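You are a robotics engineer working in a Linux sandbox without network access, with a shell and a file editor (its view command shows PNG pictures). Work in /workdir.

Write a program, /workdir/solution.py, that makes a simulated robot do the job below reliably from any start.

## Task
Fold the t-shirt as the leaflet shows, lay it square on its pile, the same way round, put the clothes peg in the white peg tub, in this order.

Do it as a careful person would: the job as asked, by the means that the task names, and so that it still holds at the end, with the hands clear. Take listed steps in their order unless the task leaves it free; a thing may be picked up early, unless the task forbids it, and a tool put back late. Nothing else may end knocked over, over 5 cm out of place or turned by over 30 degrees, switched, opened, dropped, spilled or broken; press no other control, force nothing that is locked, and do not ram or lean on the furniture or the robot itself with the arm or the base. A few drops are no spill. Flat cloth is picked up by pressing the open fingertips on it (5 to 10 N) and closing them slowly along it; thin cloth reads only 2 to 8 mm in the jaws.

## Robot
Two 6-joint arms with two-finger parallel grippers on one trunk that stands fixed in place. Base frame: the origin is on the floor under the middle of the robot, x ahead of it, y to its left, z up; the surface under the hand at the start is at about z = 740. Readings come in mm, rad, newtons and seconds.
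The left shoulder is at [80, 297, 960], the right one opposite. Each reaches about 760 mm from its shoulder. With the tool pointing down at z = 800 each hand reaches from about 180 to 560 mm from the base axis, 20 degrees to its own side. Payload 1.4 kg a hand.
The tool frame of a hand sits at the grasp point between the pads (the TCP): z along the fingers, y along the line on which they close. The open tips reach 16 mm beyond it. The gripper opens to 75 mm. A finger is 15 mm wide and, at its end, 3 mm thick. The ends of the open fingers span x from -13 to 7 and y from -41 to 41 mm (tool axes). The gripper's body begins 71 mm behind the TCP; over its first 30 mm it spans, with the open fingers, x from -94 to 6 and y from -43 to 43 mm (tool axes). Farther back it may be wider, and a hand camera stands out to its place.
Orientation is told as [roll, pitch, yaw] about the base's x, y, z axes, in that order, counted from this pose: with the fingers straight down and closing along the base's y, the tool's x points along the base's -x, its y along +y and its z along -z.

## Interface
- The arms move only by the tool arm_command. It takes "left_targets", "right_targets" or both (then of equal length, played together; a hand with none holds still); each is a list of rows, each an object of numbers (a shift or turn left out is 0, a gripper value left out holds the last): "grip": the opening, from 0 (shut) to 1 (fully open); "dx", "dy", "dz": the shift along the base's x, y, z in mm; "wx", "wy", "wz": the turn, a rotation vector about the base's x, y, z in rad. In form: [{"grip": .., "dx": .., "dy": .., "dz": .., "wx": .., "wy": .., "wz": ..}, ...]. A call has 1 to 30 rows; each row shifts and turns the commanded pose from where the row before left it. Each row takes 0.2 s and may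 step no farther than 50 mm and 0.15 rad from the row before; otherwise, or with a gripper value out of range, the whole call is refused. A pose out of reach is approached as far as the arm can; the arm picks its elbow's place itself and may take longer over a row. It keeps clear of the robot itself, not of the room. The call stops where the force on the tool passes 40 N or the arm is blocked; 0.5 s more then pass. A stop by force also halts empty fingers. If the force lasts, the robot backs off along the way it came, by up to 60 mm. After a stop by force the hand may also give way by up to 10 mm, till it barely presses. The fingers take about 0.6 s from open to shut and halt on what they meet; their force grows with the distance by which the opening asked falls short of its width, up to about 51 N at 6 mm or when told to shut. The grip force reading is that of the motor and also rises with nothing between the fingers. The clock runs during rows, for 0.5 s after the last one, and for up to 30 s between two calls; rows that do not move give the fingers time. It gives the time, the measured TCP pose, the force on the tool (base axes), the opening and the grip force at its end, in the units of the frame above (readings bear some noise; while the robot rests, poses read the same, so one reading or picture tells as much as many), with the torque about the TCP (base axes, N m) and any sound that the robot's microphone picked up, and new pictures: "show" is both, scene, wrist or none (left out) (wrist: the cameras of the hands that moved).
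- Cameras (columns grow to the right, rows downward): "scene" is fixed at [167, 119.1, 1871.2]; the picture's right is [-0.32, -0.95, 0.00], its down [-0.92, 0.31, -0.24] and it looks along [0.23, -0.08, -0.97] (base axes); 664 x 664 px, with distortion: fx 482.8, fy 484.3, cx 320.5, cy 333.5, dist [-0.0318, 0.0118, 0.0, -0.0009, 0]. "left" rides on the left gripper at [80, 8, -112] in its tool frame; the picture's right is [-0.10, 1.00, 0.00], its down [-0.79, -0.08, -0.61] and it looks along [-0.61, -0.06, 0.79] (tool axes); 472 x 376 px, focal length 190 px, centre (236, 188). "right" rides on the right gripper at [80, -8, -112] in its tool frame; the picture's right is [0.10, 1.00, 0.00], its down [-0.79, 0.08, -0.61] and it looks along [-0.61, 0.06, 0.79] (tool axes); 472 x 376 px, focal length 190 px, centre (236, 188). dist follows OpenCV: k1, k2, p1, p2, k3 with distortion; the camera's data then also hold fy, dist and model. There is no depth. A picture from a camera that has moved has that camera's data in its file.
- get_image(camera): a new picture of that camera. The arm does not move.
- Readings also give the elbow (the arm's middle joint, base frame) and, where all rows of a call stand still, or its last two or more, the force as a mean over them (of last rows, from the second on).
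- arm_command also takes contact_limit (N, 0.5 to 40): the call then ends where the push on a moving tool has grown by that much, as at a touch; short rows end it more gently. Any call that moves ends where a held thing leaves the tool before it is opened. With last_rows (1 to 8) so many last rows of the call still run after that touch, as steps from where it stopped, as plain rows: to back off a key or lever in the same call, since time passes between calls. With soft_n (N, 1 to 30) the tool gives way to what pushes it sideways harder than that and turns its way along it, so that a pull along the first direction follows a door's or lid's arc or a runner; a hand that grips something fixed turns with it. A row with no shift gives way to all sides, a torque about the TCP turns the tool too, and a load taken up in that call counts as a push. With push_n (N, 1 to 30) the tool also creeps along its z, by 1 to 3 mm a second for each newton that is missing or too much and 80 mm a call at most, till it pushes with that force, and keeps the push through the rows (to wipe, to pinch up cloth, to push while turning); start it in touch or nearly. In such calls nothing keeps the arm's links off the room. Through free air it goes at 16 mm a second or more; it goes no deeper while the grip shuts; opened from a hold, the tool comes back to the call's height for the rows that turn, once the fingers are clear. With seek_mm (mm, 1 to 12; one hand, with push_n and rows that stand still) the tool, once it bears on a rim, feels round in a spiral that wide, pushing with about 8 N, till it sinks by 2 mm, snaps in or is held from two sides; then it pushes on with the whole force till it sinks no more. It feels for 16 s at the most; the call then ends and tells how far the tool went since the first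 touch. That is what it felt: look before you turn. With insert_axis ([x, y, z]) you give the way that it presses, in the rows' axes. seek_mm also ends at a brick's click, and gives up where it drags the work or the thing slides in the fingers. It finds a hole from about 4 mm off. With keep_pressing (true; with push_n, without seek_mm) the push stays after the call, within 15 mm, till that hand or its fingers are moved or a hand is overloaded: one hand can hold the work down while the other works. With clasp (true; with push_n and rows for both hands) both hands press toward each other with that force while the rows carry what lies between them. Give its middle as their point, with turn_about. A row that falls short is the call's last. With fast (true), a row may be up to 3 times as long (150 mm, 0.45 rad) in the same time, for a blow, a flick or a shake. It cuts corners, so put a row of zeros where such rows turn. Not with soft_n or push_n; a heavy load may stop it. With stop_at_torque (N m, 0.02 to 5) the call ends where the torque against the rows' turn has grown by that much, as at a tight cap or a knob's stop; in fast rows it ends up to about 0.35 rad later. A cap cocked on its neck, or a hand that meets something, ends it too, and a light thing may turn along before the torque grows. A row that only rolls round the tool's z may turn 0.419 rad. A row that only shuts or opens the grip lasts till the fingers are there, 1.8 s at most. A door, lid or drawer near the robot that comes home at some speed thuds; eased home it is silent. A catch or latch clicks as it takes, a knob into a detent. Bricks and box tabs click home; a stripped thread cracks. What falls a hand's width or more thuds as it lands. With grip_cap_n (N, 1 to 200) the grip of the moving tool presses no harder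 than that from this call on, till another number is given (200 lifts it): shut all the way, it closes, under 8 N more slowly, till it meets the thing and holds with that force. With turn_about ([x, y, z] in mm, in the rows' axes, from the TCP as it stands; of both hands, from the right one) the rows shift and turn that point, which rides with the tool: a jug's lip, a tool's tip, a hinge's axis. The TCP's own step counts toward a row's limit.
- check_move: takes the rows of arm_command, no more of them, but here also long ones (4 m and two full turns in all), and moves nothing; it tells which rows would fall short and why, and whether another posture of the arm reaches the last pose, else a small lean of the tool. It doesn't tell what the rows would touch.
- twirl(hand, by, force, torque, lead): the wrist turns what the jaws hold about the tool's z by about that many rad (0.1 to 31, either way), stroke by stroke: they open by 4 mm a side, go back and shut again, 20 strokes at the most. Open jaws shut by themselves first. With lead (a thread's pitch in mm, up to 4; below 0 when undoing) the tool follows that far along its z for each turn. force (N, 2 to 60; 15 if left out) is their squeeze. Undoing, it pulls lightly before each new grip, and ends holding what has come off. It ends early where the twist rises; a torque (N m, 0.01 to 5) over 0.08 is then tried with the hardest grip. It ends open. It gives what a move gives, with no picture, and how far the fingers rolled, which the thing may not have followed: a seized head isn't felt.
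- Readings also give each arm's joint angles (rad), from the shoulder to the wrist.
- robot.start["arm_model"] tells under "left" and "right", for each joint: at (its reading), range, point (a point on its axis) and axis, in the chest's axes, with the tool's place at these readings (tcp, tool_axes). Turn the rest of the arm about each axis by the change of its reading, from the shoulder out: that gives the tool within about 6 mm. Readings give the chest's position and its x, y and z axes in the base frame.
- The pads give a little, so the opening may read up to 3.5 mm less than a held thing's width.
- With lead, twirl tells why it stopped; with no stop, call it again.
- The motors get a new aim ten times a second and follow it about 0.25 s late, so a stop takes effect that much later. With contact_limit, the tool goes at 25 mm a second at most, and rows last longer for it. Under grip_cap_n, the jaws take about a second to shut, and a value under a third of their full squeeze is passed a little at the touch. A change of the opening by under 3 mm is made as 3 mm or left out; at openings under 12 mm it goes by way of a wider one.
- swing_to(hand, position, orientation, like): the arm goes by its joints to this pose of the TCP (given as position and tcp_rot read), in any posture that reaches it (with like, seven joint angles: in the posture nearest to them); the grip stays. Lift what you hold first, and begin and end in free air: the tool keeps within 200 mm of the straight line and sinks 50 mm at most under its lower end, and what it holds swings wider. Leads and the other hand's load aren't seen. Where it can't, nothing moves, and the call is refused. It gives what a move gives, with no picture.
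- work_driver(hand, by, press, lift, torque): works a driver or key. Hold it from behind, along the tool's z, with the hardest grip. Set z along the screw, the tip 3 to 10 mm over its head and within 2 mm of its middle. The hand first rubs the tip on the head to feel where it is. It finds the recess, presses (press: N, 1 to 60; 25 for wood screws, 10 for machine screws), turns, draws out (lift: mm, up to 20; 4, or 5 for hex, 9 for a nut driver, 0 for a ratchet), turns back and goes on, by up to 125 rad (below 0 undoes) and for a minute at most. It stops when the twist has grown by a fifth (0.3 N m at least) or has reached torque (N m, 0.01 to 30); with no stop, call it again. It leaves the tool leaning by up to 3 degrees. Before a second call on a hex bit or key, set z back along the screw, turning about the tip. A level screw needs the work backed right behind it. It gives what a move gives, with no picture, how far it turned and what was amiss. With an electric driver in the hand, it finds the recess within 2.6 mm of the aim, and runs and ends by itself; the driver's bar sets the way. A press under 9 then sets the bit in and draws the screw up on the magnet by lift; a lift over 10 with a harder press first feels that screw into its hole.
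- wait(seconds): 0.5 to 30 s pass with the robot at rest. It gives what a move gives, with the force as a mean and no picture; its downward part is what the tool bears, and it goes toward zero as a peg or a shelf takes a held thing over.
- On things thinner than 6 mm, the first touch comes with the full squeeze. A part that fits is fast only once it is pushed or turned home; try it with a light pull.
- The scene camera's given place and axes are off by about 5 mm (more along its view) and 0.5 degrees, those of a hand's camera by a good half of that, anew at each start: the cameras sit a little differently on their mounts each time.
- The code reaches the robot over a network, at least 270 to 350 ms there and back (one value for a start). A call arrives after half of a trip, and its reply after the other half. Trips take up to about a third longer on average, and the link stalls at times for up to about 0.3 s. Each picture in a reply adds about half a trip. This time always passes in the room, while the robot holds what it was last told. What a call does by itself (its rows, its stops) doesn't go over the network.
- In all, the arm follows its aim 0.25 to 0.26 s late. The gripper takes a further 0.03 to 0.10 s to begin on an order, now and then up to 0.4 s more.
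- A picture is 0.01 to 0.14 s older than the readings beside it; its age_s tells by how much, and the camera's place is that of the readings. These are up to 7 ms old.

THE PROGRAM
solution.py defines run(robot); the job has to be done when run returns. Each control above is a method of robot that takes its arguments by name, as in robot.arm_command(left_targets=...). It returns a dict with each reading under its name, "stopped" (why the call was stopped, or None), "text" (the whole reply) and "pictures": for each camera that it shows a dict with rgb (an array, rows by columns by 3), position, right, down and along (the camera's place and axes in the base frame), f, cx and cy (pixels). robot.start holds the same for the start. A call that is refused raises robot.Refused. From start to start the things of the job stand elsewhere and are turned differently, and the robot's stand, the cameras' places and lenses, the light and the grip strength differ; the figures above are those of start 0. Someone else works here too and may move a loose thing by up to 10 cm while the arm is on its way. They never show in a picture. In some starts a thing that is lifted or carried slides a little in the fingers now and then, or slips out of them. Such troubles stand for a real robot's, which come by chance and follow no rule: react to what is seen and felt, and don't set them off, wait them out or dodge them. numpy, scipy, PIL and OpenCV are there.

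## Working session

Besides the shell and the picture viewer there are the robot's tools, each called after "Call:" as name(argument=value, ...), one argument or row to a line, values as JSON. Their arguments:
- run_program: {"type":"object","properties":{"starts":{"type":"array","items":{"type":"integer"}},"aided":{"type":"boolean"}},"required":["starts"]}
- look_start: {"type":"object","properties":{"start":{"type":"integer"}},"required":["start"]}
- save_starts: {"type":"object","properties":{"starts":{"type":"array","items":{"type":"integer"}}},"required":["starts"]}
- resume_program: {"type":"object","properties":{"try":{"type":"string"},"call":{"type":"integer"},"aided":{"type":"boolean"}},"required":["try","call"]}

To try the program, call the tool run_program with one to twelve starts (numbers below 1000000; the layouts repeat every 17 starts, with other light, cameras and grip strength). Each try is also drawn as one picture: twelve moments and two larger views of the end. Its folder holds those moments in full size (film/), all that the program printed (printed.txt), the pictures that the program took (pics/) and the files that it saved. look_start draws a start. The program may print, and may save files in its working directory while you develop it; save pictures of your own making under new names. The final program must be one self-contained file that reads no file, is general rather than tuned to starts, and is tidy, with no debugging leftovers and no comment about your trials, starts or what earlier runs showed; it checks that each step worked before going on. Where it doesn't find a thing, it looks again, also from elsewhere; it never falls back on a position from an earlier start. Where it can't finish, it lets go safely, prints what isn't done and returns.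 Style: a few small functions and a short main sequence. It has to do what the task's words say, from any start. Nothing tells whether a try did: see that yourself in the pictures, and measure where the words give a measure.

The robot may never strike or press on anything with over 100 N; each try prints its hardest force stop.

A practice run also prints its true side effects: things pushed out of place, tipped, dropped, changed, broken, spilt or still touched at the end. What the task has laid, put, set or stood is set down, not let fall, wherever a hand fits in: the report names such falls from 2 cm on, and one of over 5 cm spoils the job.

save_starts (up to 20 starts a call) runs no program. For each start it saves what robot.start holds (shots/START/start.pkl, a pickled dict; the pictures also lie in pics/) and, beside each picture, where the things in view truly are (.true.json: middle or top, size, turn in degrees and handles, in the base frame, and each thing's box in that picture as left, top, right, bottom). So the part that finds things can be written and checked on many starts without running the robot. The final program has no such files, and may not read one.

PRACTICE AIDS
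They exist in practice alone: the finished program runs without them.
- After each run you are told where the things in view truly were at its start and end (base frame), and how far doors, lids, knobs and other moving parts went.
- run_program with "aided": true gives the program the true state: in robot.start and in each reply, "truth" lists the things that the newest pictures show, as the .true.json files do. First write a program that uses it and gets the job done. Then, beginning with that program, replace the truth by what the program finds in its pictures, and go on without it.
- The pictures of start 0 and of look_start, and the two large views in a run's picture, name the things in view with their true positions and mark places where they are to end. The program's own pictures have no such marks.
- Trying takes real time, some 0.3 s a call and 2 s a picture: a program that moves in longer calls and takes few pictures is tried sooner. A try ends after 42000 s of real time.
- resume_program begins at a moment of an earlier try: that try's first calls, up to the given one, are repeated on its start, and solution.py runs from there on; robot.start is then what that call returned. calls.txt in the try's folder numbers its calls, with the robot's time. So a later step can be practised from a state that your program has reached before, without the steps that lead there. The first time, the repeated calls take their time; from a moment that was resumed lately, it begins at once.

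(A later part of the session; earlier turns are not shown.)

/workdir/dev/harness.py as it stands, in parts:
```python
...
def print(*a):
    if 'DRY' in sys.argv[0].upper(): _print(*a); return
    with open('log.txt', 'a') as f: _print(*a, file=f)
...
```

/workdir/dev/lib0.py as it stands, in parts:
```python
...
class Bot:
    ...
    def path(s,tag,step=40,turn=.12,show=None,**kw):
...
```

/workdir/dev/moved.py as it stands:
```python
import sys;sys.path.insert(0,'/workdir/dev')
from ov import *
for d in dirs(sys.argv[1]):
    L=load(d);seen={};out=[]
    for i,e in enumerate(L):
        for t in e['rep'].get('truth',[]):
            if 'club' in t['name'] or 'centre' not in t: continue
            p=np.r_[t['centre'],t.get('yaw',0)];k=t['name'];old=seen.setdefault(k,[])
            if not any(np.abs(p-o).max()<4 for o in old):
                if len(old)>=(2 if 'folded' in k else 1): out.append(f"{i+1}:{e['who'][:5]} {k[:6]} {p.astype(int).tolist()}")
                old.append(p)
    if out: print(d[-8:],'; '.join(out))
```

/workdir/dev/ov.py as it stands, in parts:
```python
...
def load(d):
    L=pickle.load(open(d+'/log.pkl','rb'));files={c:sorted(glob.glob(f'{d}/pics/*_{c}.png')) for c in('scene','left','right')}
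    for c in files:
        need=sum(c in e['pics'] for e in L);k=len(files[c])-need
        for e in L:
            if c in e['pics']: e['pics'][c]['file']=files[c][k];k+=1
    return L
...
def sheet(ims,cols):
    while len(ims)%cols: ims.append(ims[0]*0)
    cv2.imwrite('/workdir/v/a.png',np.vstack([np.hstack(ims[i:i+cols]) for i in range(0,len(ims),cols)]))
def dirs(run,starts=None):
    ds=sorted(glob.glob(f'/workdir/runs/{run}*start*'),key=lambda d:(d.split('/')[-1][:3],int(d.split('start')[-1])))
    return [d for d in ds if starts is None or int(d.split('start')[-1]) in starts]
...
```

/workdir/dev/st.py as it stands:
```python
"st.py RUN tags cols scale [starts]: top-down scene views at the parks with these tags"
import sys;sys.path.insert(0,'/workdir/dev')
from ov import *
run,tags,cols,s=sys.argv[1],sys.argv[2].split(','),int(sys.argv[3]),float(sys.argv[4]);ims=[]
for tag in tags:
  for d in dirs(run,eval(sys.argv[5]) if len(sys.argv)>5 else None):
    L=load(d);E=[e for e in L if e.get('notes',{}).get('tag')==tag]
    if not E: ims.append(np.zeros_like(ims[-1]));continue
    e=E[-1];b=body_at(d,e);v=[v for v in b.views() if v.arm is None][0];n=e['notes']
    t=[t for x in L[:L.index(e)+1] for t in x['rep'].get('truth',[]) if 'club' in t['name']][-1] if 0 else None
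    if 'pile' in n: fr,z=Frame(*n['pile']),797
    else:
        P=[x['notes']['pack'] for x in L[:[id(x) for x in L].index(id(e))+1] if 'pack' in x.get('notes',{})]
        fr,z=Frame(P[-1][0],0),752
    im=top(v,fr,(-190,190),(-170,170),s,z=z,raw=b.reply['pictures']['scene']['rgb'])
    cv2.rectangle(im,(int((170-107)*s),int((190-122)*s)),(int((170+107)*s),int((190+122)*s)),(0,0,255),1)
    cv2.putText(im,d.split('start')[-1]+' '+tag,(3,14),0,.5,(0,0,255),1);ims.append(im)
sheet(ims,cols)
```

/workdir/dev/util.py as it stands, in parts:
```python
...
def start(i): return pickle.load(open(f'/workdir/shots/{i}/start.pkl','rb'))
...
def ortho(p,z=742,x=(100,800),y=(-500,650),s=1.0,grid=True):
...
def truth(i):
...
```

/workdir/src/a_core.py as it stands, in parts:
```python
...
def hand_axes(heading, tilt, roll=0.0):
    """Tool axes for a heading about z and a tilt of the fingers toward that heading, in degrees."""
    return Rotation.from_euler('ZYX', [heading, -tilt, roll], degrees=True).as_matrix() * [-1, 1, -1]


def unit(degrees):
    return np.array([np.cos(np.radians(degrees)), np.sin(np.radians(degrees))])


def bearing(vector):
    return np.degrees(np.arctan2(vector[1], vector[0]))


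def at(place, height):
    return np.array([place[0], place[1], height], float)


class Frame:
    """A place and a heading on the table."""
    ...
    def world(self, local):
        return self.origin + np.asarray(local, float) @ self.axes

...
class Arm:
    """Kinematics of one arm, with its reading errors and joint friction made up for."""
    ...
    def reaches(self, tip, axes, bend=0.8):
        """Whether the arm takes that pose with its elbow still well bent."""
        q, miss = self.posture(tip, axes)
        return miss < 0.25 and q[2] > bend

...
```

View /workdir/v/a.png

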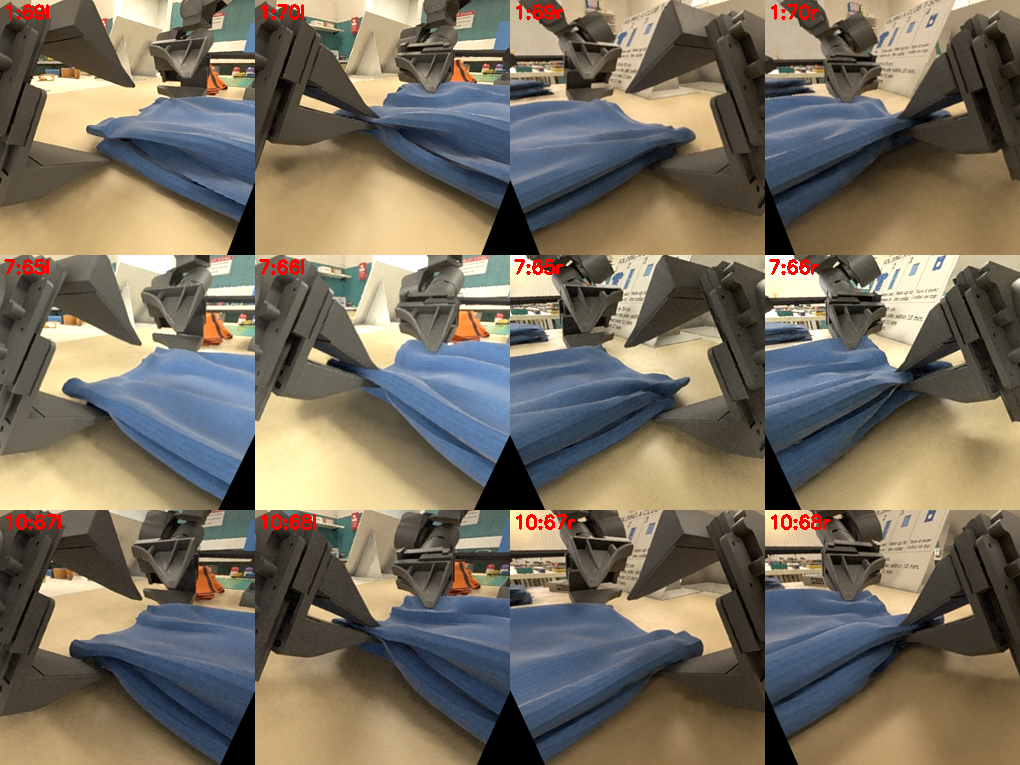

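```bash
cd /workdir; tail -22 dev/x3.py | cut -c1-220; cat dev/dry.py; cat dev/build.py; cat dev/util.py; ls shots | tr '\n' ' '; python - <<'E'
import json
for t in json.load(open('/workdir/shots/0/pics/000_scene.true.json')) if 0 else []: pass
import glob;print(glob.glob('/workdir/shots/0/**',recursive=True))
E
```

```text
    shirt, seen = refit(shirt, SHIRT[len(HALF_SHIRT) - 5:], outline)
    P = shirt.local(outline[0]); k = (outline[1] @ shirt.axes[1] > .8) & (np.abs(P[:, 1] - 104) < 35)
    edge = [np.median(P[k & (np.abs(P[:, 0] - u) < 40), 1]) for u in (50, 150, 250, 350, 430)]
    print('refit', shirt.origin, shirt.heading, seen, 'left edge', np.array(edge))
    fold_side(body, R, shirt, float(np.clip(np.nan_to_num(207 - np.median(edge), nan=103), 96, 110)), V)
    stage(body, shirt, 0, 484)
    strip, size, seen = fit_box(Frame(shirt.world((243, 0)), shirt.heading), (486, 208), see_strip(body, shirt)); park(body, S0)
    print('strip', strip.origin, strip.heading, size, seen)
    short = 212 - min(strip.world((-size[0] / 2, v))[0] for v in (-70, 70))
    if short > 3:
        slide(body, strip, strip.axes[0] * (short + 6))
        stage(body, shirt, short, 484 + short)
        strip, size, seen = fit_box(Frame(strip.world((short, 0)), strip.heading), size, see_strip(body, shirt))
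        print('strip', strip.origin, strip.heading, size, seen)
    park(body, S0)
    pack = fold_hem(body, strip, size, V[7])
    pack, size = see_pack(body, pack); park(body, S0)
    transfer(body, pack, size, pile, *V[8:])
    for u, v, h in ((-20, 0, 0), (90, 0, 0), (20, 60, -40), (20, -170, 60)):
        look(body, {L: (at(pile.world((u, v)), 990 if v > -100 else 860), h, -8 if v > -100 else 15)})
    body.move({L: [Goal(at(L.goal.tip, 950)), Goal(np.array([300., 20, 1000]), hand_axes(-45, 0))]}, show='scene', settle=True)
    note('shirt', (S0.origin, S0.heading)); note('pile', (pile.origin, pile.heading))
"kinematic dry run with a flat synthetic picture"
import sys,importlib.util
sys.path.insert(0,'/workdir/dev')
from kin import *
from fit0 import POLY
class Fake:
    class Refused(Exception):pass
    def __init__(s,i):
        s.start=start(i); T=truth(i); s.start['truth']=list(T.values()); s.k={h:Kin(s.start['arm_model'][h]) for h in('left','right')}
        s.q={h:s.k[h].at.copy() for h in s.k}; s.c={h:s.k[h].fk(s.q[h]) for h in s.k}; s.t=0; s.g={h:1 for h in s.k}
        t=T['blue club t-shirt'];s.org=np.array([t['own_corners'][0][0],t['neck'][1]]);s.paint([POLY+s.org])
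        s.mount={h:(s.c[h][1].T@(s.start['pictures'][h]['position']-s.c[h][0]),Rm(s.start['pictures'][h])@s.c[h][1]) for h in s.k}
        s.start['pictures']={c:s.pic(c) for c in('scene','left','right')}
    def paint(s,polys):
        s.tex=np.full((1200,1800,3),(215,180,130),'u1')
        for p in polys: cv2.fillPoly(s.tex,[((p+[0,900])[:,::-1]*16).round().astype('i4')],(50,90,150),cv2.LINE_AA,4)
    def pic(s,c):
        p=dict(s.start['pictures'][c])
        if c!='scene':
            P,R=s.k[c].fk(s.q[c]);p['position']=P+R@s.mount[c][0];p['right'],p['down'],p['along']=s.mount[c][1]@R.T
        h,w=p['rgb'].shape[:2];uv=np.stack(np.meshgrid(np.arange(w),np.arange(h)),-1).reshape(-1,2)
        d=ray(p,uv);G=p['position']+d*((742-p['position'][2])/np.minimum(d[:,2:],-.01));G=G.reshape(h,w,3).astype('f4')
        p['rgb']=cv2.remap(s.tex,G[...,1]+900,G[...,0],cv2.INTER_LINEAR)
        if c!='scene':p['rgb'][200:]=40
        return p
    def arm_command(s,**a):
        n=0;moved=[]
        for h in s.k:
            worst=0
            for r in a.get(h+'_targets',[]):
                d=np.array([r.get(k,0) for k in('dx','dy','dz')]);w=np.array([r.get(k,0) for k in('wx','wy','wz')])
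                m=3 if a.get('fast') else 1
                assert np.linalg.norm(d)<=50.01*m and np.linalg.norm(w)<=.1501*m,(d,w)
                s.g[h]=r.get('grip',s.g[h]); assert 0<=s.g[h]<=1
                s.c[h]=(s.c[h][0]+d,Rot.from_rotvec(w).as_matrix()@s.c[h][1])
                q,e=s.k[h].ik(*s.c[h],s.q[h]);worst=max(worst,e)
                fr=np.radians([0.42,1.4,.85,.85,.77,.85]);s.q[h]=np.clip(s.q[h],q-fr,q+fr)
            n=max(n,len(a.get(h+'_targets',[])))
            if h+'_targets' in a: moved.append(h)
            if worst>2: print('   !!!',h,'short by',round(worst),s.q[h])
        assert 1<=n<=30
        s.t+=.2*n+.9
        cams={'both':['scene']+moved,'scene':['scene'],'wrist':moved}.get(a.get('show'),[])
        o=dict(t=s.t,stopped=None,text='',pictures={c:s.pic(c) for c in cams},truth=s.start['truth'])
        for h in s.k:
            p,R=s.k[h].fk(s.q[h])
            o.update({h+'_position':p.tolist(),h+'_tcp_rot':Rot.from_matrix(R@R0).as_euler('xyz').tolist(),h+'_contact_force':[0,0,0],h+'_gripper_width':max(3,75*s.g[h]),h+'_gripper_force':50*(s.g[h]<.03),h+'_joint angles':np.insert(s.q[h],2,0).tolist()})
        return o
if __name__=='__main__':
    import os;os.chdir('/tmp')
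    sp=importlib.util.spec_from_file_location('s','/workdir/solution.py');m=importlib.util.module_from_spec(sp);sp.loader.exec_module(m)
    for i in sys.argv[1:]: print('== start',i);f=Fake(int(i));m.run(f);print('== time',f.t)
"build.py [experiment] : writes solution.py from src (+ harness + experiment)"
import sys,glob,pickle,os
s=''.join(open(f).read() for f in sorted(glob.glob('/workdir/src/[a-z]_*.py')))
if len(sys.argv)>1:
    s+=open('/workdir/dev/harness.py').read()
    cams={int(os.path.basename(d)):[round(float(x),1) for x in pickle.load(open(d+'/start.pkl','rb'))['pictures']['scene']['position']] for d in glob.glob('/workdir/shots/*')}
    s+=f'CAMS = {{k: np.array(v) for k, v in {cams}.items()}}\n'+''.join(open(f'/workdir/dev/{a}.py').read() for a in sys.argv[1:])
open('/workdir/solution.py','w').write(s)
import pickle,json,glob,numpy as np,cv2
from scipy.spatial.transform import Rotation as Rot
np.set_printoptions(precision=1,suppress=True,linewidth=160)
def start(i): return pickle.load(open(f'/workdir/shots/{i}/start.pkl','rb'))
def loadpic(path):
    p=json.load(open(path[:-4]+'.json'))
    for k in ('position','right','down','along'): p[k]=np.array(p[k],float)
    p['rgb']=cv2.imread(path)[:,:,::-1].copy()
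    return p
def K(p): return np.array([[p['f'],0,p['cx']],[0,p.get('fy',p['f']),p['cy']],[0,0,1.]])
def Rm(p): return np.array([p['right'],p['down'],p['along']],float)
def ray(p,uv):
    uv=np.asarray(uv,float).reshape(-1,1,2)
    n=cv2.undistortPoints(uv,K(p),np.array(p.get('dist',np.zeros(5)),float)).reshape(-1,2)
    return np.c_[n,np.ones(len(n))]@Rm(p)
def onplane(p,uv,z):
    d=ray(p,uv); o=np.array(p['position'])
    return o+d*((z-o[2])/d[:,2])[:,None]
def proj(p,X):
    c=(np.asarray(X,float)-p['position'])@Rm(p).T
    z=np.where(c[...,2]>1,c[...,2],np.nan)
    x,y=c[...,0]/z,c[...,1]/z
    k1,k2,p1,p2,k3=p.get('dist',np.zeros(5))
    r2=x*x+y*y; g=1+r2*(k1+r2*(k2+r2*k3))
    xd=x*g+2*p1*x*y+p2*(r2+2*x*x); yd=y*g+p1*(r2+2*y*y)+2*p2*x*y
    return np.stack([p['f']*xd+p['cx'],p.get('fy',p['f'])*yd+p['cy']],-1)
def ortho(p,z=742,x=(100,800),y=(-500,650),s=1.0,grid=True):
    xs=np.arange(x[1],x[0],-1/s); ys=np.arange(y[1],y[0],-1/s)
    X,Y=np.meshgrid(xs,ys,indexing='ij')
    uv=np.nan_to_num(proj(p,np.stack([X,Y,X*0+z],-1)),nan=-10).astype('f4')
    im=cv2.remap(p['rgb'][:,:,::-1].copy(),uv[...,0],uv[...,1],cv2.INTER_CUBIC)
    if grid:
        ov=im.copy()
        for gx in range(int(np.ceil(x[0]/50))*50,int(x[1]),50):
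            r=int((x[1]-gx)*s); cv2.line(ov,(0,r),(im.shape[1],r),(255,255,255),1)
            if gx%100==0: cv2.putText(im,str(gx),(0,r),0,.4,(0,255,255),1);cv2.putText(ov,str(gx),(0,r),0,.4,(0,255,255),1)
        for gy in range(int(np.ceil(y[0]/50))*50,int(y[1]),50):
            c=int((y[1]-gy)*s); cv2.line(ov,(c,0),(c,im.shape[0]),(255,255,255),1)
            if gy%100==0: cv2.putText(im,str(gy),(c,12),0,.4,(0,255,255),1);cv2.putText(ov,str(gy),(c,12),0,.4,(0,255,255),1)
        im=cv2.addWeighted(im,.8,ov,.2,0)
    return im
def tri(obs):
    A=np.zeros((3,3));b=np.zeros(3)
    for p,uv in obs:
        d=ray(p,uv)[0];d/=np.linalg.norm(d);M=np.eye(3)-np.outer(d,d);A+=M;b+=M@p['position']
    return np.linalg.solve(A,b)
def truth(i):
    th={}
    for f in sorted(glob.glob(f'/workdir/shots/{i}/pics/*.true.json')):
        for t in json.load(open(f))['things']:
            n=t['name']
            if 'folded' in n: n='pile' if t['centre'][2]>760 else 'pile0'
            th[n]=t
    return th
0 1 10 11 12 13 14 15 16 2 3 4 5 6 7 8 9 ['/workdir/shots/0/', '/workdir/shots/0/start.pkl', '/workdir/shots/0/pics', '/workdir/shots/0/pics/000_scene.png', '/workdir/shots/0/pics/000_left.json', '/workdir/shots/0/pics/000_left.png', '/workdir/shots/0/pics/000_scene.json', '/workdir/shots/0/pics/000_scene.true.json', '/workdir/shots/0/pics/000_right.true.json', '/workdir/shots/0/pics/000_right.png', '/workdir/shots/0/pics/000_left.true.json', '/workdir/shots/0/pics/000_right.json']
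```

```bash
cd /workdir; python - <<'E'
import sys;sys.path.insert(0,'/workdir/dev')
from ov import *
ims=[]
for i in (0,1,2,3,5,9,12,14):
    ims.append(cv2.imread(f'/workdir/shots/{i}/pics/000_left.png'))
sheet([cv2.resize(i,None,fx=.8,fy=.8) for i in ims],4);import shutil;shutil.copy('v/a.png','v/b.png')
ims=[]
for i in range(17):
    s=util.start(i);T=util.truth(i);p=s['pictures']['scene']
    im=util.ortho(p,750,(150,720),(-420,680),.36,False)
    cv2.putText(im,str(i),(3,14),0,.5,(0,0,255),1);ims.append(im)
    if i<2: print({k:v for k,v in T.items() if 'peg' in k})
sheet(ims,4)
E
```

```text
{'clothes peg': {'name': 'clothes peg', 'centre': [428.0, -221.0, 748.0], 'size': [74.0, 21.0, 16.0], 'yaw': 5.0, 'tilt': 0, 'foot_top_z': [740.0, 756.0], 'box': [407, 286, 426, 317]}, 'peg tub': {'name': 'peg tub', 'centre': [584.0, 408.0, 756.0], 'size': [125.0, 85.0, 32.0], 'yaw': -105.0, 'tilt': 0, 'foot_top_z': [740.0, 772.0], 'box': [121, 302, 155, 341]}}
{'clothes peg': {'name': 'clothes peg', 'centre': [291.0, -291.0, 748.0], 'size': [74.0, 21.0, 16.0], 'yaw': 9.0, 'tilt': 0, 'foot_top_z': [740.0, 756.0], 'box': [487, 336, 509, 375]}, 'white peg tub': {'name': 'white peg tub', 'top': [597.0, 289.0, 744.0], 'size': [116.0, 76.0], 'yaw': -90.0}}
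```

View /workdir/v/a.png

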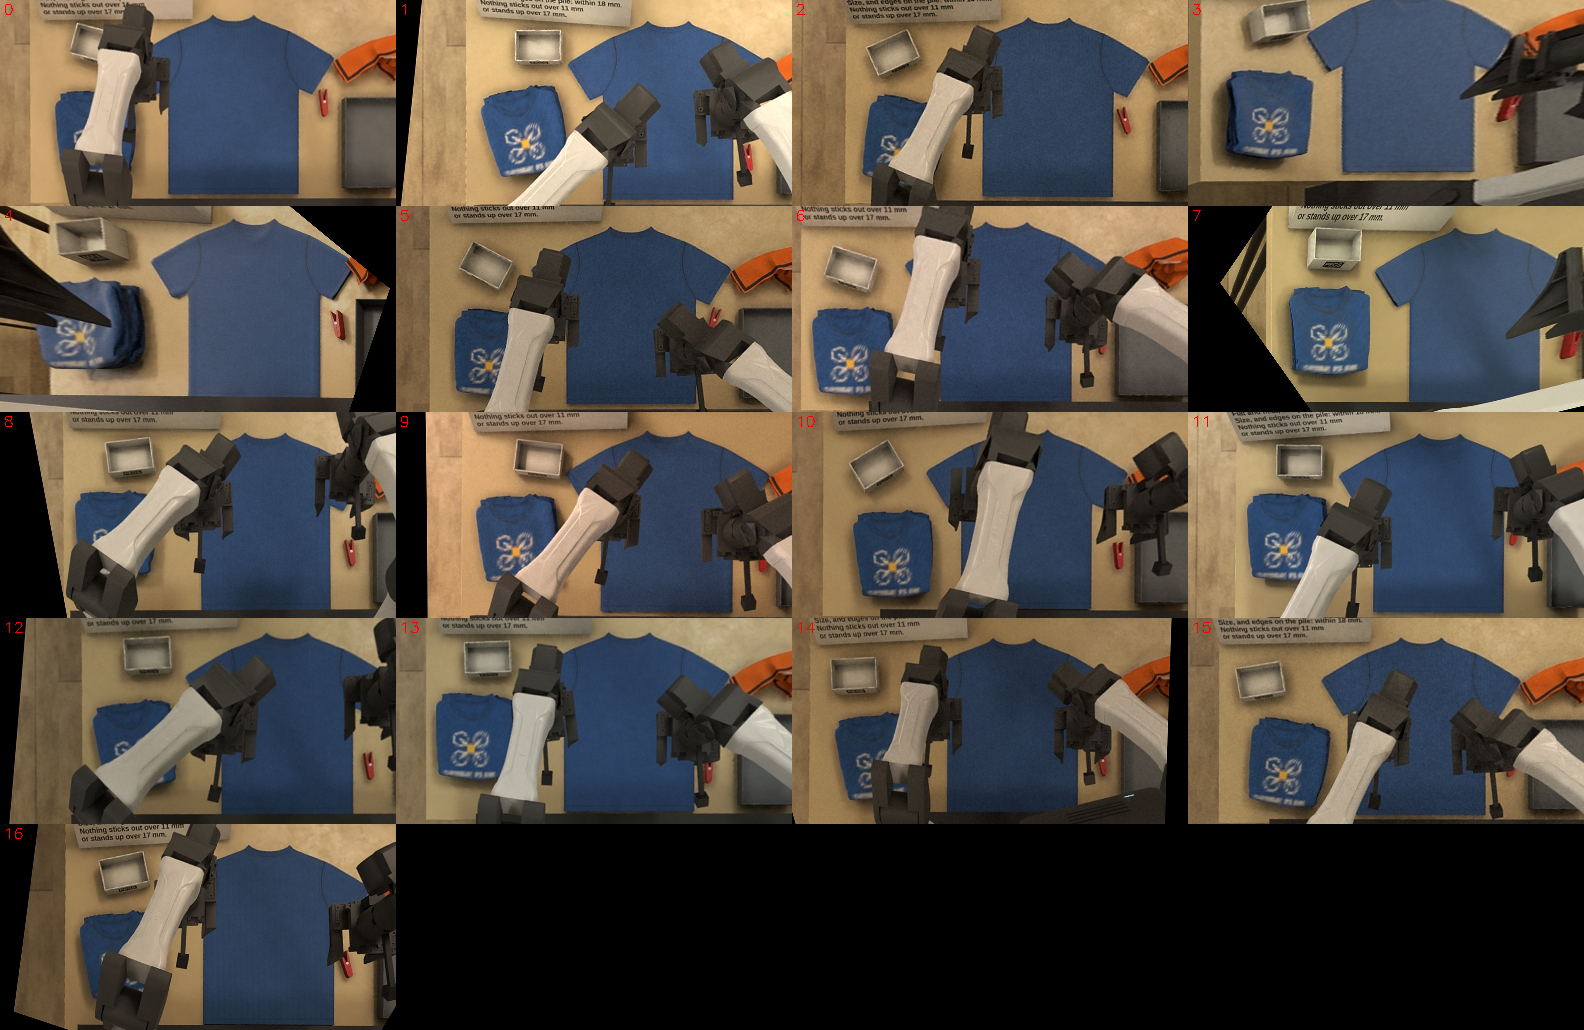

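View /workdir/v/b.png

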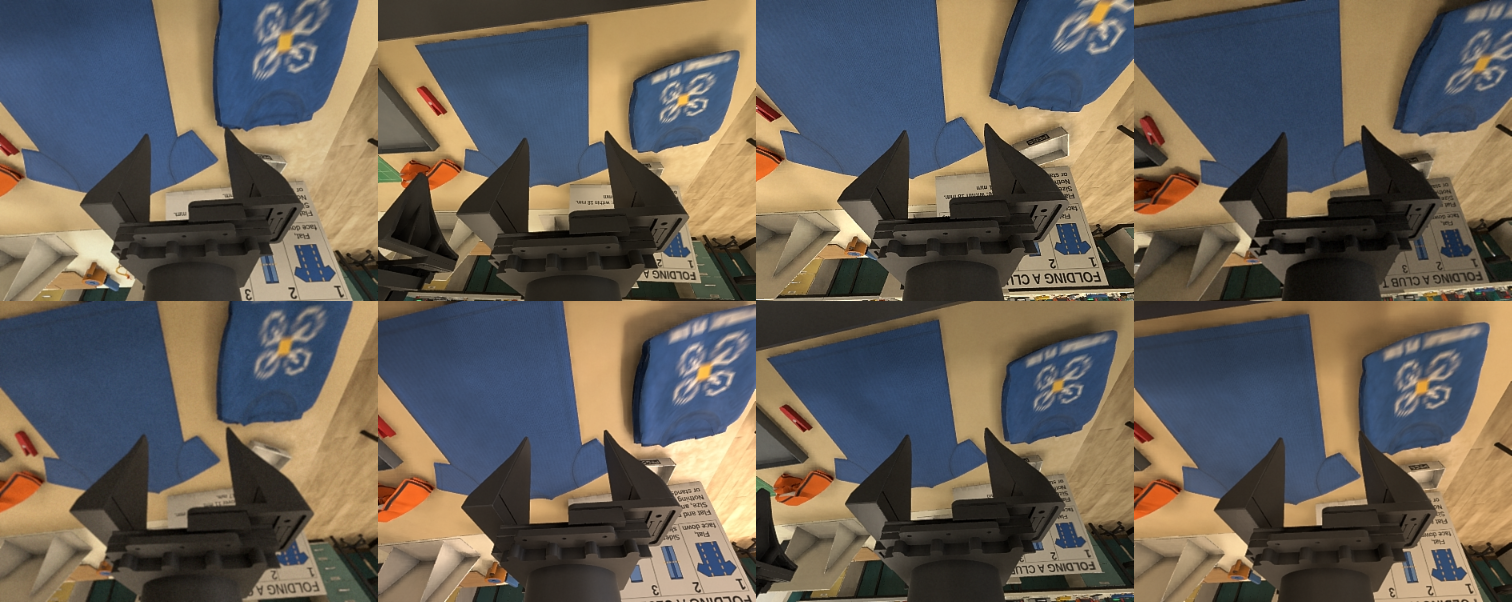

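```bash
cd /workdir; python - <<'E'
import sys;sys.path.insert(0,'/workdir/dev')
from ov import *
V={0:(180,4),1:(-180,4),2:(180,6),3:(-180,6),5:(180,2.5),6:(-180,2.5),7:(180,4),8:(-180,4),9:(180,6),10:(-180,4),11:(180,4),12:(-180,6)}
for d in dirs('012',None):
    L=load(d);i=int(d.split('start')[-1]);P=[e['notes']['pack'] for e in L if 'pack' in e.get('notes',{})]
    sh=[e for e in L if e['who']=='shove'][:3];a=sh[0]['moved'][0]
    print(i,V[i],a[0],[(p[0].astype(int).tolist(),round(p[1])) for p in P],'z',[round(e['arms'][a]['tip'][2]-740) for e in sh[:2]],'miss',(sh[1]['arms'][a]['tip']-sh[1]['arms'][a]['goal'][0]).round(), 'qerr',np.degrees(sh[1]['arms'][a]['q']-sh[1]['arms'][a]['aim'])[5].round(1))
for i in range(17):
    T=util.truth(i);t=T.get('peg tub') or T.get('white peg tub');c=np.array((t.get('centre') or t['top'])[:2]);p=T.get('clothes peg',{})
    print(i,c,t['yaw'],'r',np.linalg.norm(c-[60,300]).round(),'az',round(bearing(c-[60,300])),'peg',p.get('centre'),p.get('yaw'),'leaf',T.get('leaflet',{}).get('centre'))
E
```

```text
0 (180, 4) l [([409, -6], 1), ([359, 30], -3), ([375, 40], -20), ([378, 36], -9)] z [8, 9] miss [-10.  -1.   1.] qerr -1.2
1 (-180, 4) r [([416, -92], 1), ([353, -42], 3), ([371, -48], 17), ([400, -45], -7)] z [11, 13] miss [-10.   2.   5.] qerr -0.9
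2 (180, 6) l [([417, -39], 3), ([355, 26], 5), ([364, 42], -12), ([368, 36], -9)] z [11, 12] miss [-11.   1.   4.] qerr -1.2
3 (-180, 6) l [([406, 49], -3), ([359, 35], 1), ([364, 53], -67), ([386, 46], -24)] z [10, 10] miss [-5. 12.  2.] qerr 2.0
5 (180, 2.5) l [([404, 23], 1), ([361, 26], -3), ([380, 32], -21), ([387, 30], -8)] z [9, 9] miss [-6.  3.  1.] qerr -1.1
6 (-180, 2.5) l [([423, 72], -2), ([362, 41], 2), ([375, 44], 22), ([384, 43], 9)] z [10, 11] miss [-6. -2.  3.] qerr 1.3
7 (180, 4) r [([420, -120], 3), ([359, -76], -1), ([372, -86], -18), ([374, -85], -16)] z [11, 10] miss [-4.  0.  2.] qerr 1.0
8 (-180, 4) r [([410, -67], -3), ([351, -37], 3), ([372, -46], 9)] z [13, 15] miss [-5.  1.  7.] qerr -1.3
9 (180, 6) r [([409, -75], 0), ([357, -37], -2), ([361, -47], 56), ([382, -48], 8)] z [7, 8] miss [ -6. -10.  -0.] qerr 1.3
10 (-180, 4) l [([422, 5], 1), ([368, 23], -3), ([372, 48], 19), ([403, 39], 10)] z [7, 7] miss [-4. 13. -1.] qerr 1.6
11 (180, 4) l [([413, -44], 2), ([368, 13], 0), ([374, 28], -25), ([381, 20], -4)] z [9, 9] miss [-9.  3.  1.] qerr -1.3
12 (-180, 6) r [([423, -130], 3), ([389, -87], -19), ([387, -94], 26), ([384, -92], 26)] z [6, 8] miss [-14.  -2.  -0.] qerr -1.1
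0 [584. 408.] -105.0 r 535.0 az 12 peg [428.0, -221.0, 748.0] 5.0 leaf [758.0, 354.0, 873.0]
1 [597. 289.] -90.0 r 537.0 az -1 peg [291.0, -291.0, 748.0] 9.0 leaf None
2 [566. 408.] -66.0 r 517.0 az 12 peg [386.0, -232.0, 748.0] 17.0 leaf [756.0, 326.0, 873.0]
3 [632. 454.] -82.0 r 592.0 az 15 peg [397.0, -182.0, 748.0] -24.0 leaf None
4 [591. 393.] -83.0 r 539.0 az 10 peg [379.0, -260.0, 748.0] 11.0 leaf [764.0, 305.0, 873.0]
5 [559. 431.] -118.0 r 516.0 az 15 peg [405.0, -200.0, 748.0] -17.0 leaf None
6 [533. 503.] -107.0 r 515.0 az 23 peg [346.0, -184.0, 748.0] 1.0 leaf None
7 [602. 287.] -93.0 r 542.0 az -1 peg [346.0, -375.0, 748.0] -15.0 leaf None
8 [597. 306.] -83.0 r 537.0 az 1 peg [333.0, -308.0, 748.0] 8.0 leaf None
9 [588. 283.] -96.0 r 528.0 az -2 peg [323.0, -333.0, 748.0] -2.0 leaf None
10 [562. 449.] -59.0 r 524.0 az 17 peg [322.0, -224.0, 748.0] 3.0 leaf None
11 [587. 365.] -90.0 r 531.0 az 7 peg [399.0, -231.0, 748.0] -13.0 leaf None
12 [605. 261.] -87.0 r 546.0 az -4 peg [305.0, -345.0, 748.0] 8.0 leaf None
13 [593. 421.] -88.0 r 547.0 az 13 peg [290.0, -190.0, 748.0] -1.0 leaf None
14 [560. 517.] -87.0 r 545.0 az 23 peg [327.0, -169.0, 748.0] 9.0 leaf None
15 [544. 477.] -80.0 r 515.0 az 20 peg [316.0, -231.0, 748.0] -27.0 leaf None
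16 [587. 331.] -78.0 r 528.0 az 3 peg [341.0, -282.0, 748.0] 16.0 leaf [772.0, 256.0, 873.0]
```

```bash
cd /workdir; python dev/st.py 012 laid,slid 5 0.8 "[1,2,5,6,10]"; grep -h "on pile" runs/012_start6/log.txt runs/012_start5/log.txt runs/012_start10/log.txt; python dev/moved.py 012 | cut -c1-200; python -c "
import pickle,numpy as np;s=pickle.load(open('shots/0/start.pkl','rb'));print(np.degrees(s['arm_model']['left']['range']).round())"
```

```text
   on pile [-11.6 -52.1] -5.4 [  84.6   17.1  -90.    59.2 -114.2 -147.1   73.2 -137.6]
   on pile [-11.5 -35.1] -5.1 [  86.4   40.   -94.3   79.3 -112.6 -131.1   74.6 -128.7]
   on pile [-13.1 -32.6] -4.6 [  84.6   44.1  -99.2   81.5 -111.5 -128.2   73.6 -127.6]
   on pile [-8.7  7.6] -5.2 [ -87.6  123.6 -118.7  -85.3   89.8  -89.4   81.9   81.4]
   on pile [-7.4  7.4] -5.2 [ -86.6  124.6 -117.7  -85.3   92.9  -91.3   81.9   81.4]
   on pile [-6.9  6.9] -5.3 [ -86.6  124.6 -117.7  -85.3   94.   -93.2   82.9   81.4]
   on pile [-26.7  -1.6] -0.7 [  58.3   88.1 -110.1  102.9 -109.5 -103.6   54.6  -94. ]
   on pile [-21.8  -3.7] -1.9 [  66.9   82.5 -104.2  101.5 -108.5 -103.7   58.5  -95.3]
   on pile [-21.3  -3.8] -1.9 [  66.9   82.5 -103.2  101.4 -108.5 -103.7   59.5  -95.4]
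2_start1 59:let_g leafle [1001, 65, 873, 90]; 103:unhan folded [363, 320, 771, -79]; 103:unhan folded [377, 322, 750, -81]
2_start2 54:let_g leafle [1001, 115, 873, 90]
2_start5 94:scoop clothe [418, -198, 748, -17]; 99:unhan folded [317, 411, 771, -96]; 99:unhan folded [325, 399, 750, -98]
2_start6 123:shove folded [310, 509, 771, -88]; 123:shove folded [321, 503, 750, -90]
2_start7 99:unhan folded [373, 302, 771, -92]; 99:unhan folded [382, 293, 750, -94]
2_start8 56:let_g leafle [1001, 65, 873, 90]; 95:unhan folded [382, 343, 771, -92]; 95:unhan folded [391, 335, 750, -94]
_start11 53:let_g leafle [1001, 115, 873, 90]; 98:unhan folded [379, 395, 771, -92]; 98:unhan folded [388, 385, 750, -94]
_start12 56:let_g leafle [1001, 15, 873, 90]; 123:shove folded [363, 304, 771, -88]; 123:shove folded [376, 301, 750, -89]
[[-148.  173.]
 [ -88.  118.]
 [   0.    0.]
 [   2.  175.]
 [ -88.   88.]
 [   2.  178.]
 [-118.  118.]]
```

View /workdir/v/a.png

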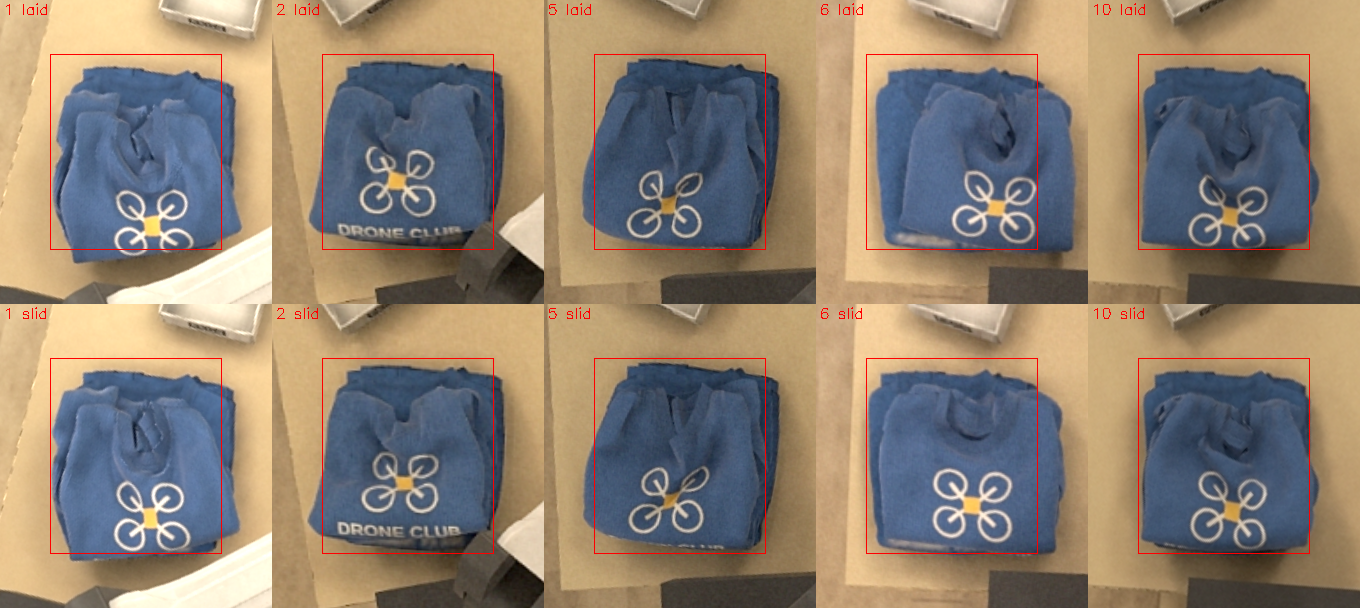

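```bash
cd /workdir; for s in 0 3 6 11; do grep -E "carry .* r tip|   q " runs/012_start$s/log.txt | tail -4 | cut -c1-190; done; python - <<'E'
import sys;sys.path.insert(0,'/workdir/dev')
from ov import *
for i in (0,3,6,13,14):
    s=util.start(i);print(i,np.array(s['arm_model']['right']['point'])[[0,1]]+s['chest position'])
a=Arm('right',util.start(3));a.low[2]=.1
for tilt in (55,60,66,72,78):
    row=[]
    for bend in (.8,.68,.58,.5,.42,.35):
        r=max(r for r in range(640,800,2) if a.reaches(at(a.base+r*unit(60),797),hand_axes(60,tilt),bend));row.append(r)
    print(tilt,row)
P={0: (339, 411, 2), 1: (363, 326, 14), 2: (323, 381, -10), 3: (375, 496, -2), 4: (363, 389, 7), 5: (316, 416, -3), 6: (309, 500, 2), 7: (374, 308, 1), 8: (383, 349, 2),9: (369, 339, 6), 10: (319, 402, 4), 11: (378, 400, 2), 12: (360, 295, 8), 13: (378, 459, -2), 14: (333, 454, 9), 15: (316, 404, -7), 16: (359, 338, 7)}
print({i:(round(np.linalg.norm(g:=Frame(p[:2],p[2]).world((82,-78))-a.base)),round(bearing(g))) for i,p in P.items()})
E
```

```text
 97 carry     t=303.6 T=75971 r tip [222.7 326.7 967.4] miss [-10.4  -0.2 -12.9] F [2.8, 12.6, 1.7] w 2.7 51.4 
   q [array([-68.6,  -5.4, 106.9,  73. ,  52.5, -55.1]), array([73. , 41.6, 70. ,  4.5, 90. , 36.4])]
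 98 carry     t=308.9 T=76276 r tip [383.3 331.7 804.8] miss [-6.8 -1.  -0.2] F [-7.3, -11.2, 4.0] w 2.7 51.0 
   q [array([-52.9,  49.3,  89.4,  51.8,  36.7, -16.4]), array([ 58.8,  70.8,  62.2, -16.7,  88.6,  91.4])]
109 carry     t=331.1 T=77383 r tip [ 256.3  362.1 1006.4] miss [-9.5  0.7 14.9] F [5.2, 14.9, 0.9] w 7.5 7.8 
   q [array([-59.5,   7.2,  94.7,  79.1,  46.3, -48.4]), array([72.4, 46.3, 56.6,  9.8, 91.6, 36.9])]
110 carry     t=336.4 T=77573 r tip [422.9 361.3 826.6] miss [-11.3   5.3  21.6] F [-8.0, -11.8, 3.3] w 7.5 7.1 
   q [array([-46.6,  63.4,  62.6,  67.2,  31.6, -11.8]), array([58.5, 76.4, 47.3, -9.8, 90.7, 92. ])]
109 carry     t=326.0 T=77085 r tip [204.9 369.8 962.5] miss [-10.6  -6.1 -11.1] F [3.8, 13.6, 0.0] w 3.3 52.9 
   q [array([-74. ,   2.7, 102.6,  77.2,  49.7, -60.1]), array([75.5, 51.3, 54.3, 10.4, 91.3, 31.5])]
110 carry     t=331.3 T=77376 r tip [357.7 371.7 798.9] miss [-8.4 -8.9 -6.1] F [-6.7, -11.2, 3.7] w 3.3 52.8 
   q [array([-58.2,  54.6,  80.4,  64.5,  36.8, -22.7]), array([62.4, 77.4, 49.3, -8.9, 91.3, 87.4])]
 96 carry     t=297.5 T=76154 r tip [270.1 320.8 970.5] miss [ -1.9   1.  -11.4] F [4.8, 10.7, 0.1] w 6.6 49.9 
   q [array([-56.6,  -4.5, 106.3,  65.6,  52.2, -41.8]), array([68.1, 43.8, 65.8,  4.5, 86.3, 28.5])]
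 97 carry     t=302.6 T=76466 r tip [428.8 328.5 815.5] miss [-2.   4.1 10.5] F [-9.4, -10.9, 2.9] w 6.6 49.2 
   q [array([-45.7,  63. ,  67. ,  67.4,  31.6, -23.6]), array([ 55. ,  75.3,  50.5, -12. ,  85.9,  83. ])]
0 [[  60.  -300.   919.1]
 [  77.9 -308.9  960. ]]
3 [[  59.9 -299.9  919.1]
 [  76.2 -288.4  960. ]]
6 [[  59.9 -300.   919.2]
 [  73.7 -285.5  960.1]]
13 [[  60.1 -300.5  919. ]
 [  74.1 -286.2  959.9]]
14 [[  60.  -299.8  919. ]
 [  74.3 -285.8  959.9]]Traceback (most recent call last):
  File "<stdin>", line 9, in <module>
ValueError: max() iterable argument is empty
```

```bash
cd /workdir; python - <<'E'
import sys;sys.path.insert(0,'/workdir/dev')
from ov import *
a=Arm('right',util.start(3));a.low[2]=.4
for tilt in (50,55,60,66,72,78):
    row=[]
    for bend in (.8,.68,.58,.5,.42):
        r=max([0]+[r for r in range(640,800,2) if a.reaches(at(a.base+r*unit(60),797),hand_axes(60,tilt),bend)]);row.append(r)
    print(tilt,row)
P={0: (339, 411, 2), 1: (363, 326, 14), 2: (323, 381, -10), 3: (375, 496, -2), 4: (363, 389, 7), 5: (316, 416, -3), 6: (309, 500, 2), 7: (374, 308, 1), 8: (383, 349, 2),9: (369, 339, 6), 10: (319, 402, 4), 11: (378, 400, 2), 12: (360, 295, 8), 13: (378, 459, -2), 14: (333, 454, 9), 15: (316, 404, -7), 16: (359, 338, 7)}
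print({i:(round(np.linalg.norm(g:=Frame(p[:2],p[2]).world((82,-78))-a.base)),round(bearing(g))) for i,p in P.items()})
E
```

```text
50 [680, 686, 692, 694, 698]
55 [696, 704, 710, 712, 714]
60 [714, 720, 726, 728, 732]
66 [730, 738, 742, 746, 748]
72 [742, 750, 756, 758, 760]
78 [752, 760, 764, 768, 770]
{0: (733, 60), 1: (697, 55), 2: (676, 61), 3: (817, 61), 4: (736, 58), 5: (716, 62), 6: (798, 65), 7: (664, 53), 8: (704, 55), 9: (696, 55), 10: (719, 61), 11: (743, 57), 12: (659, 53), 13: (786, 60), 14: (781, 62), 15: (698, 62), 16: (691, 56)}
```

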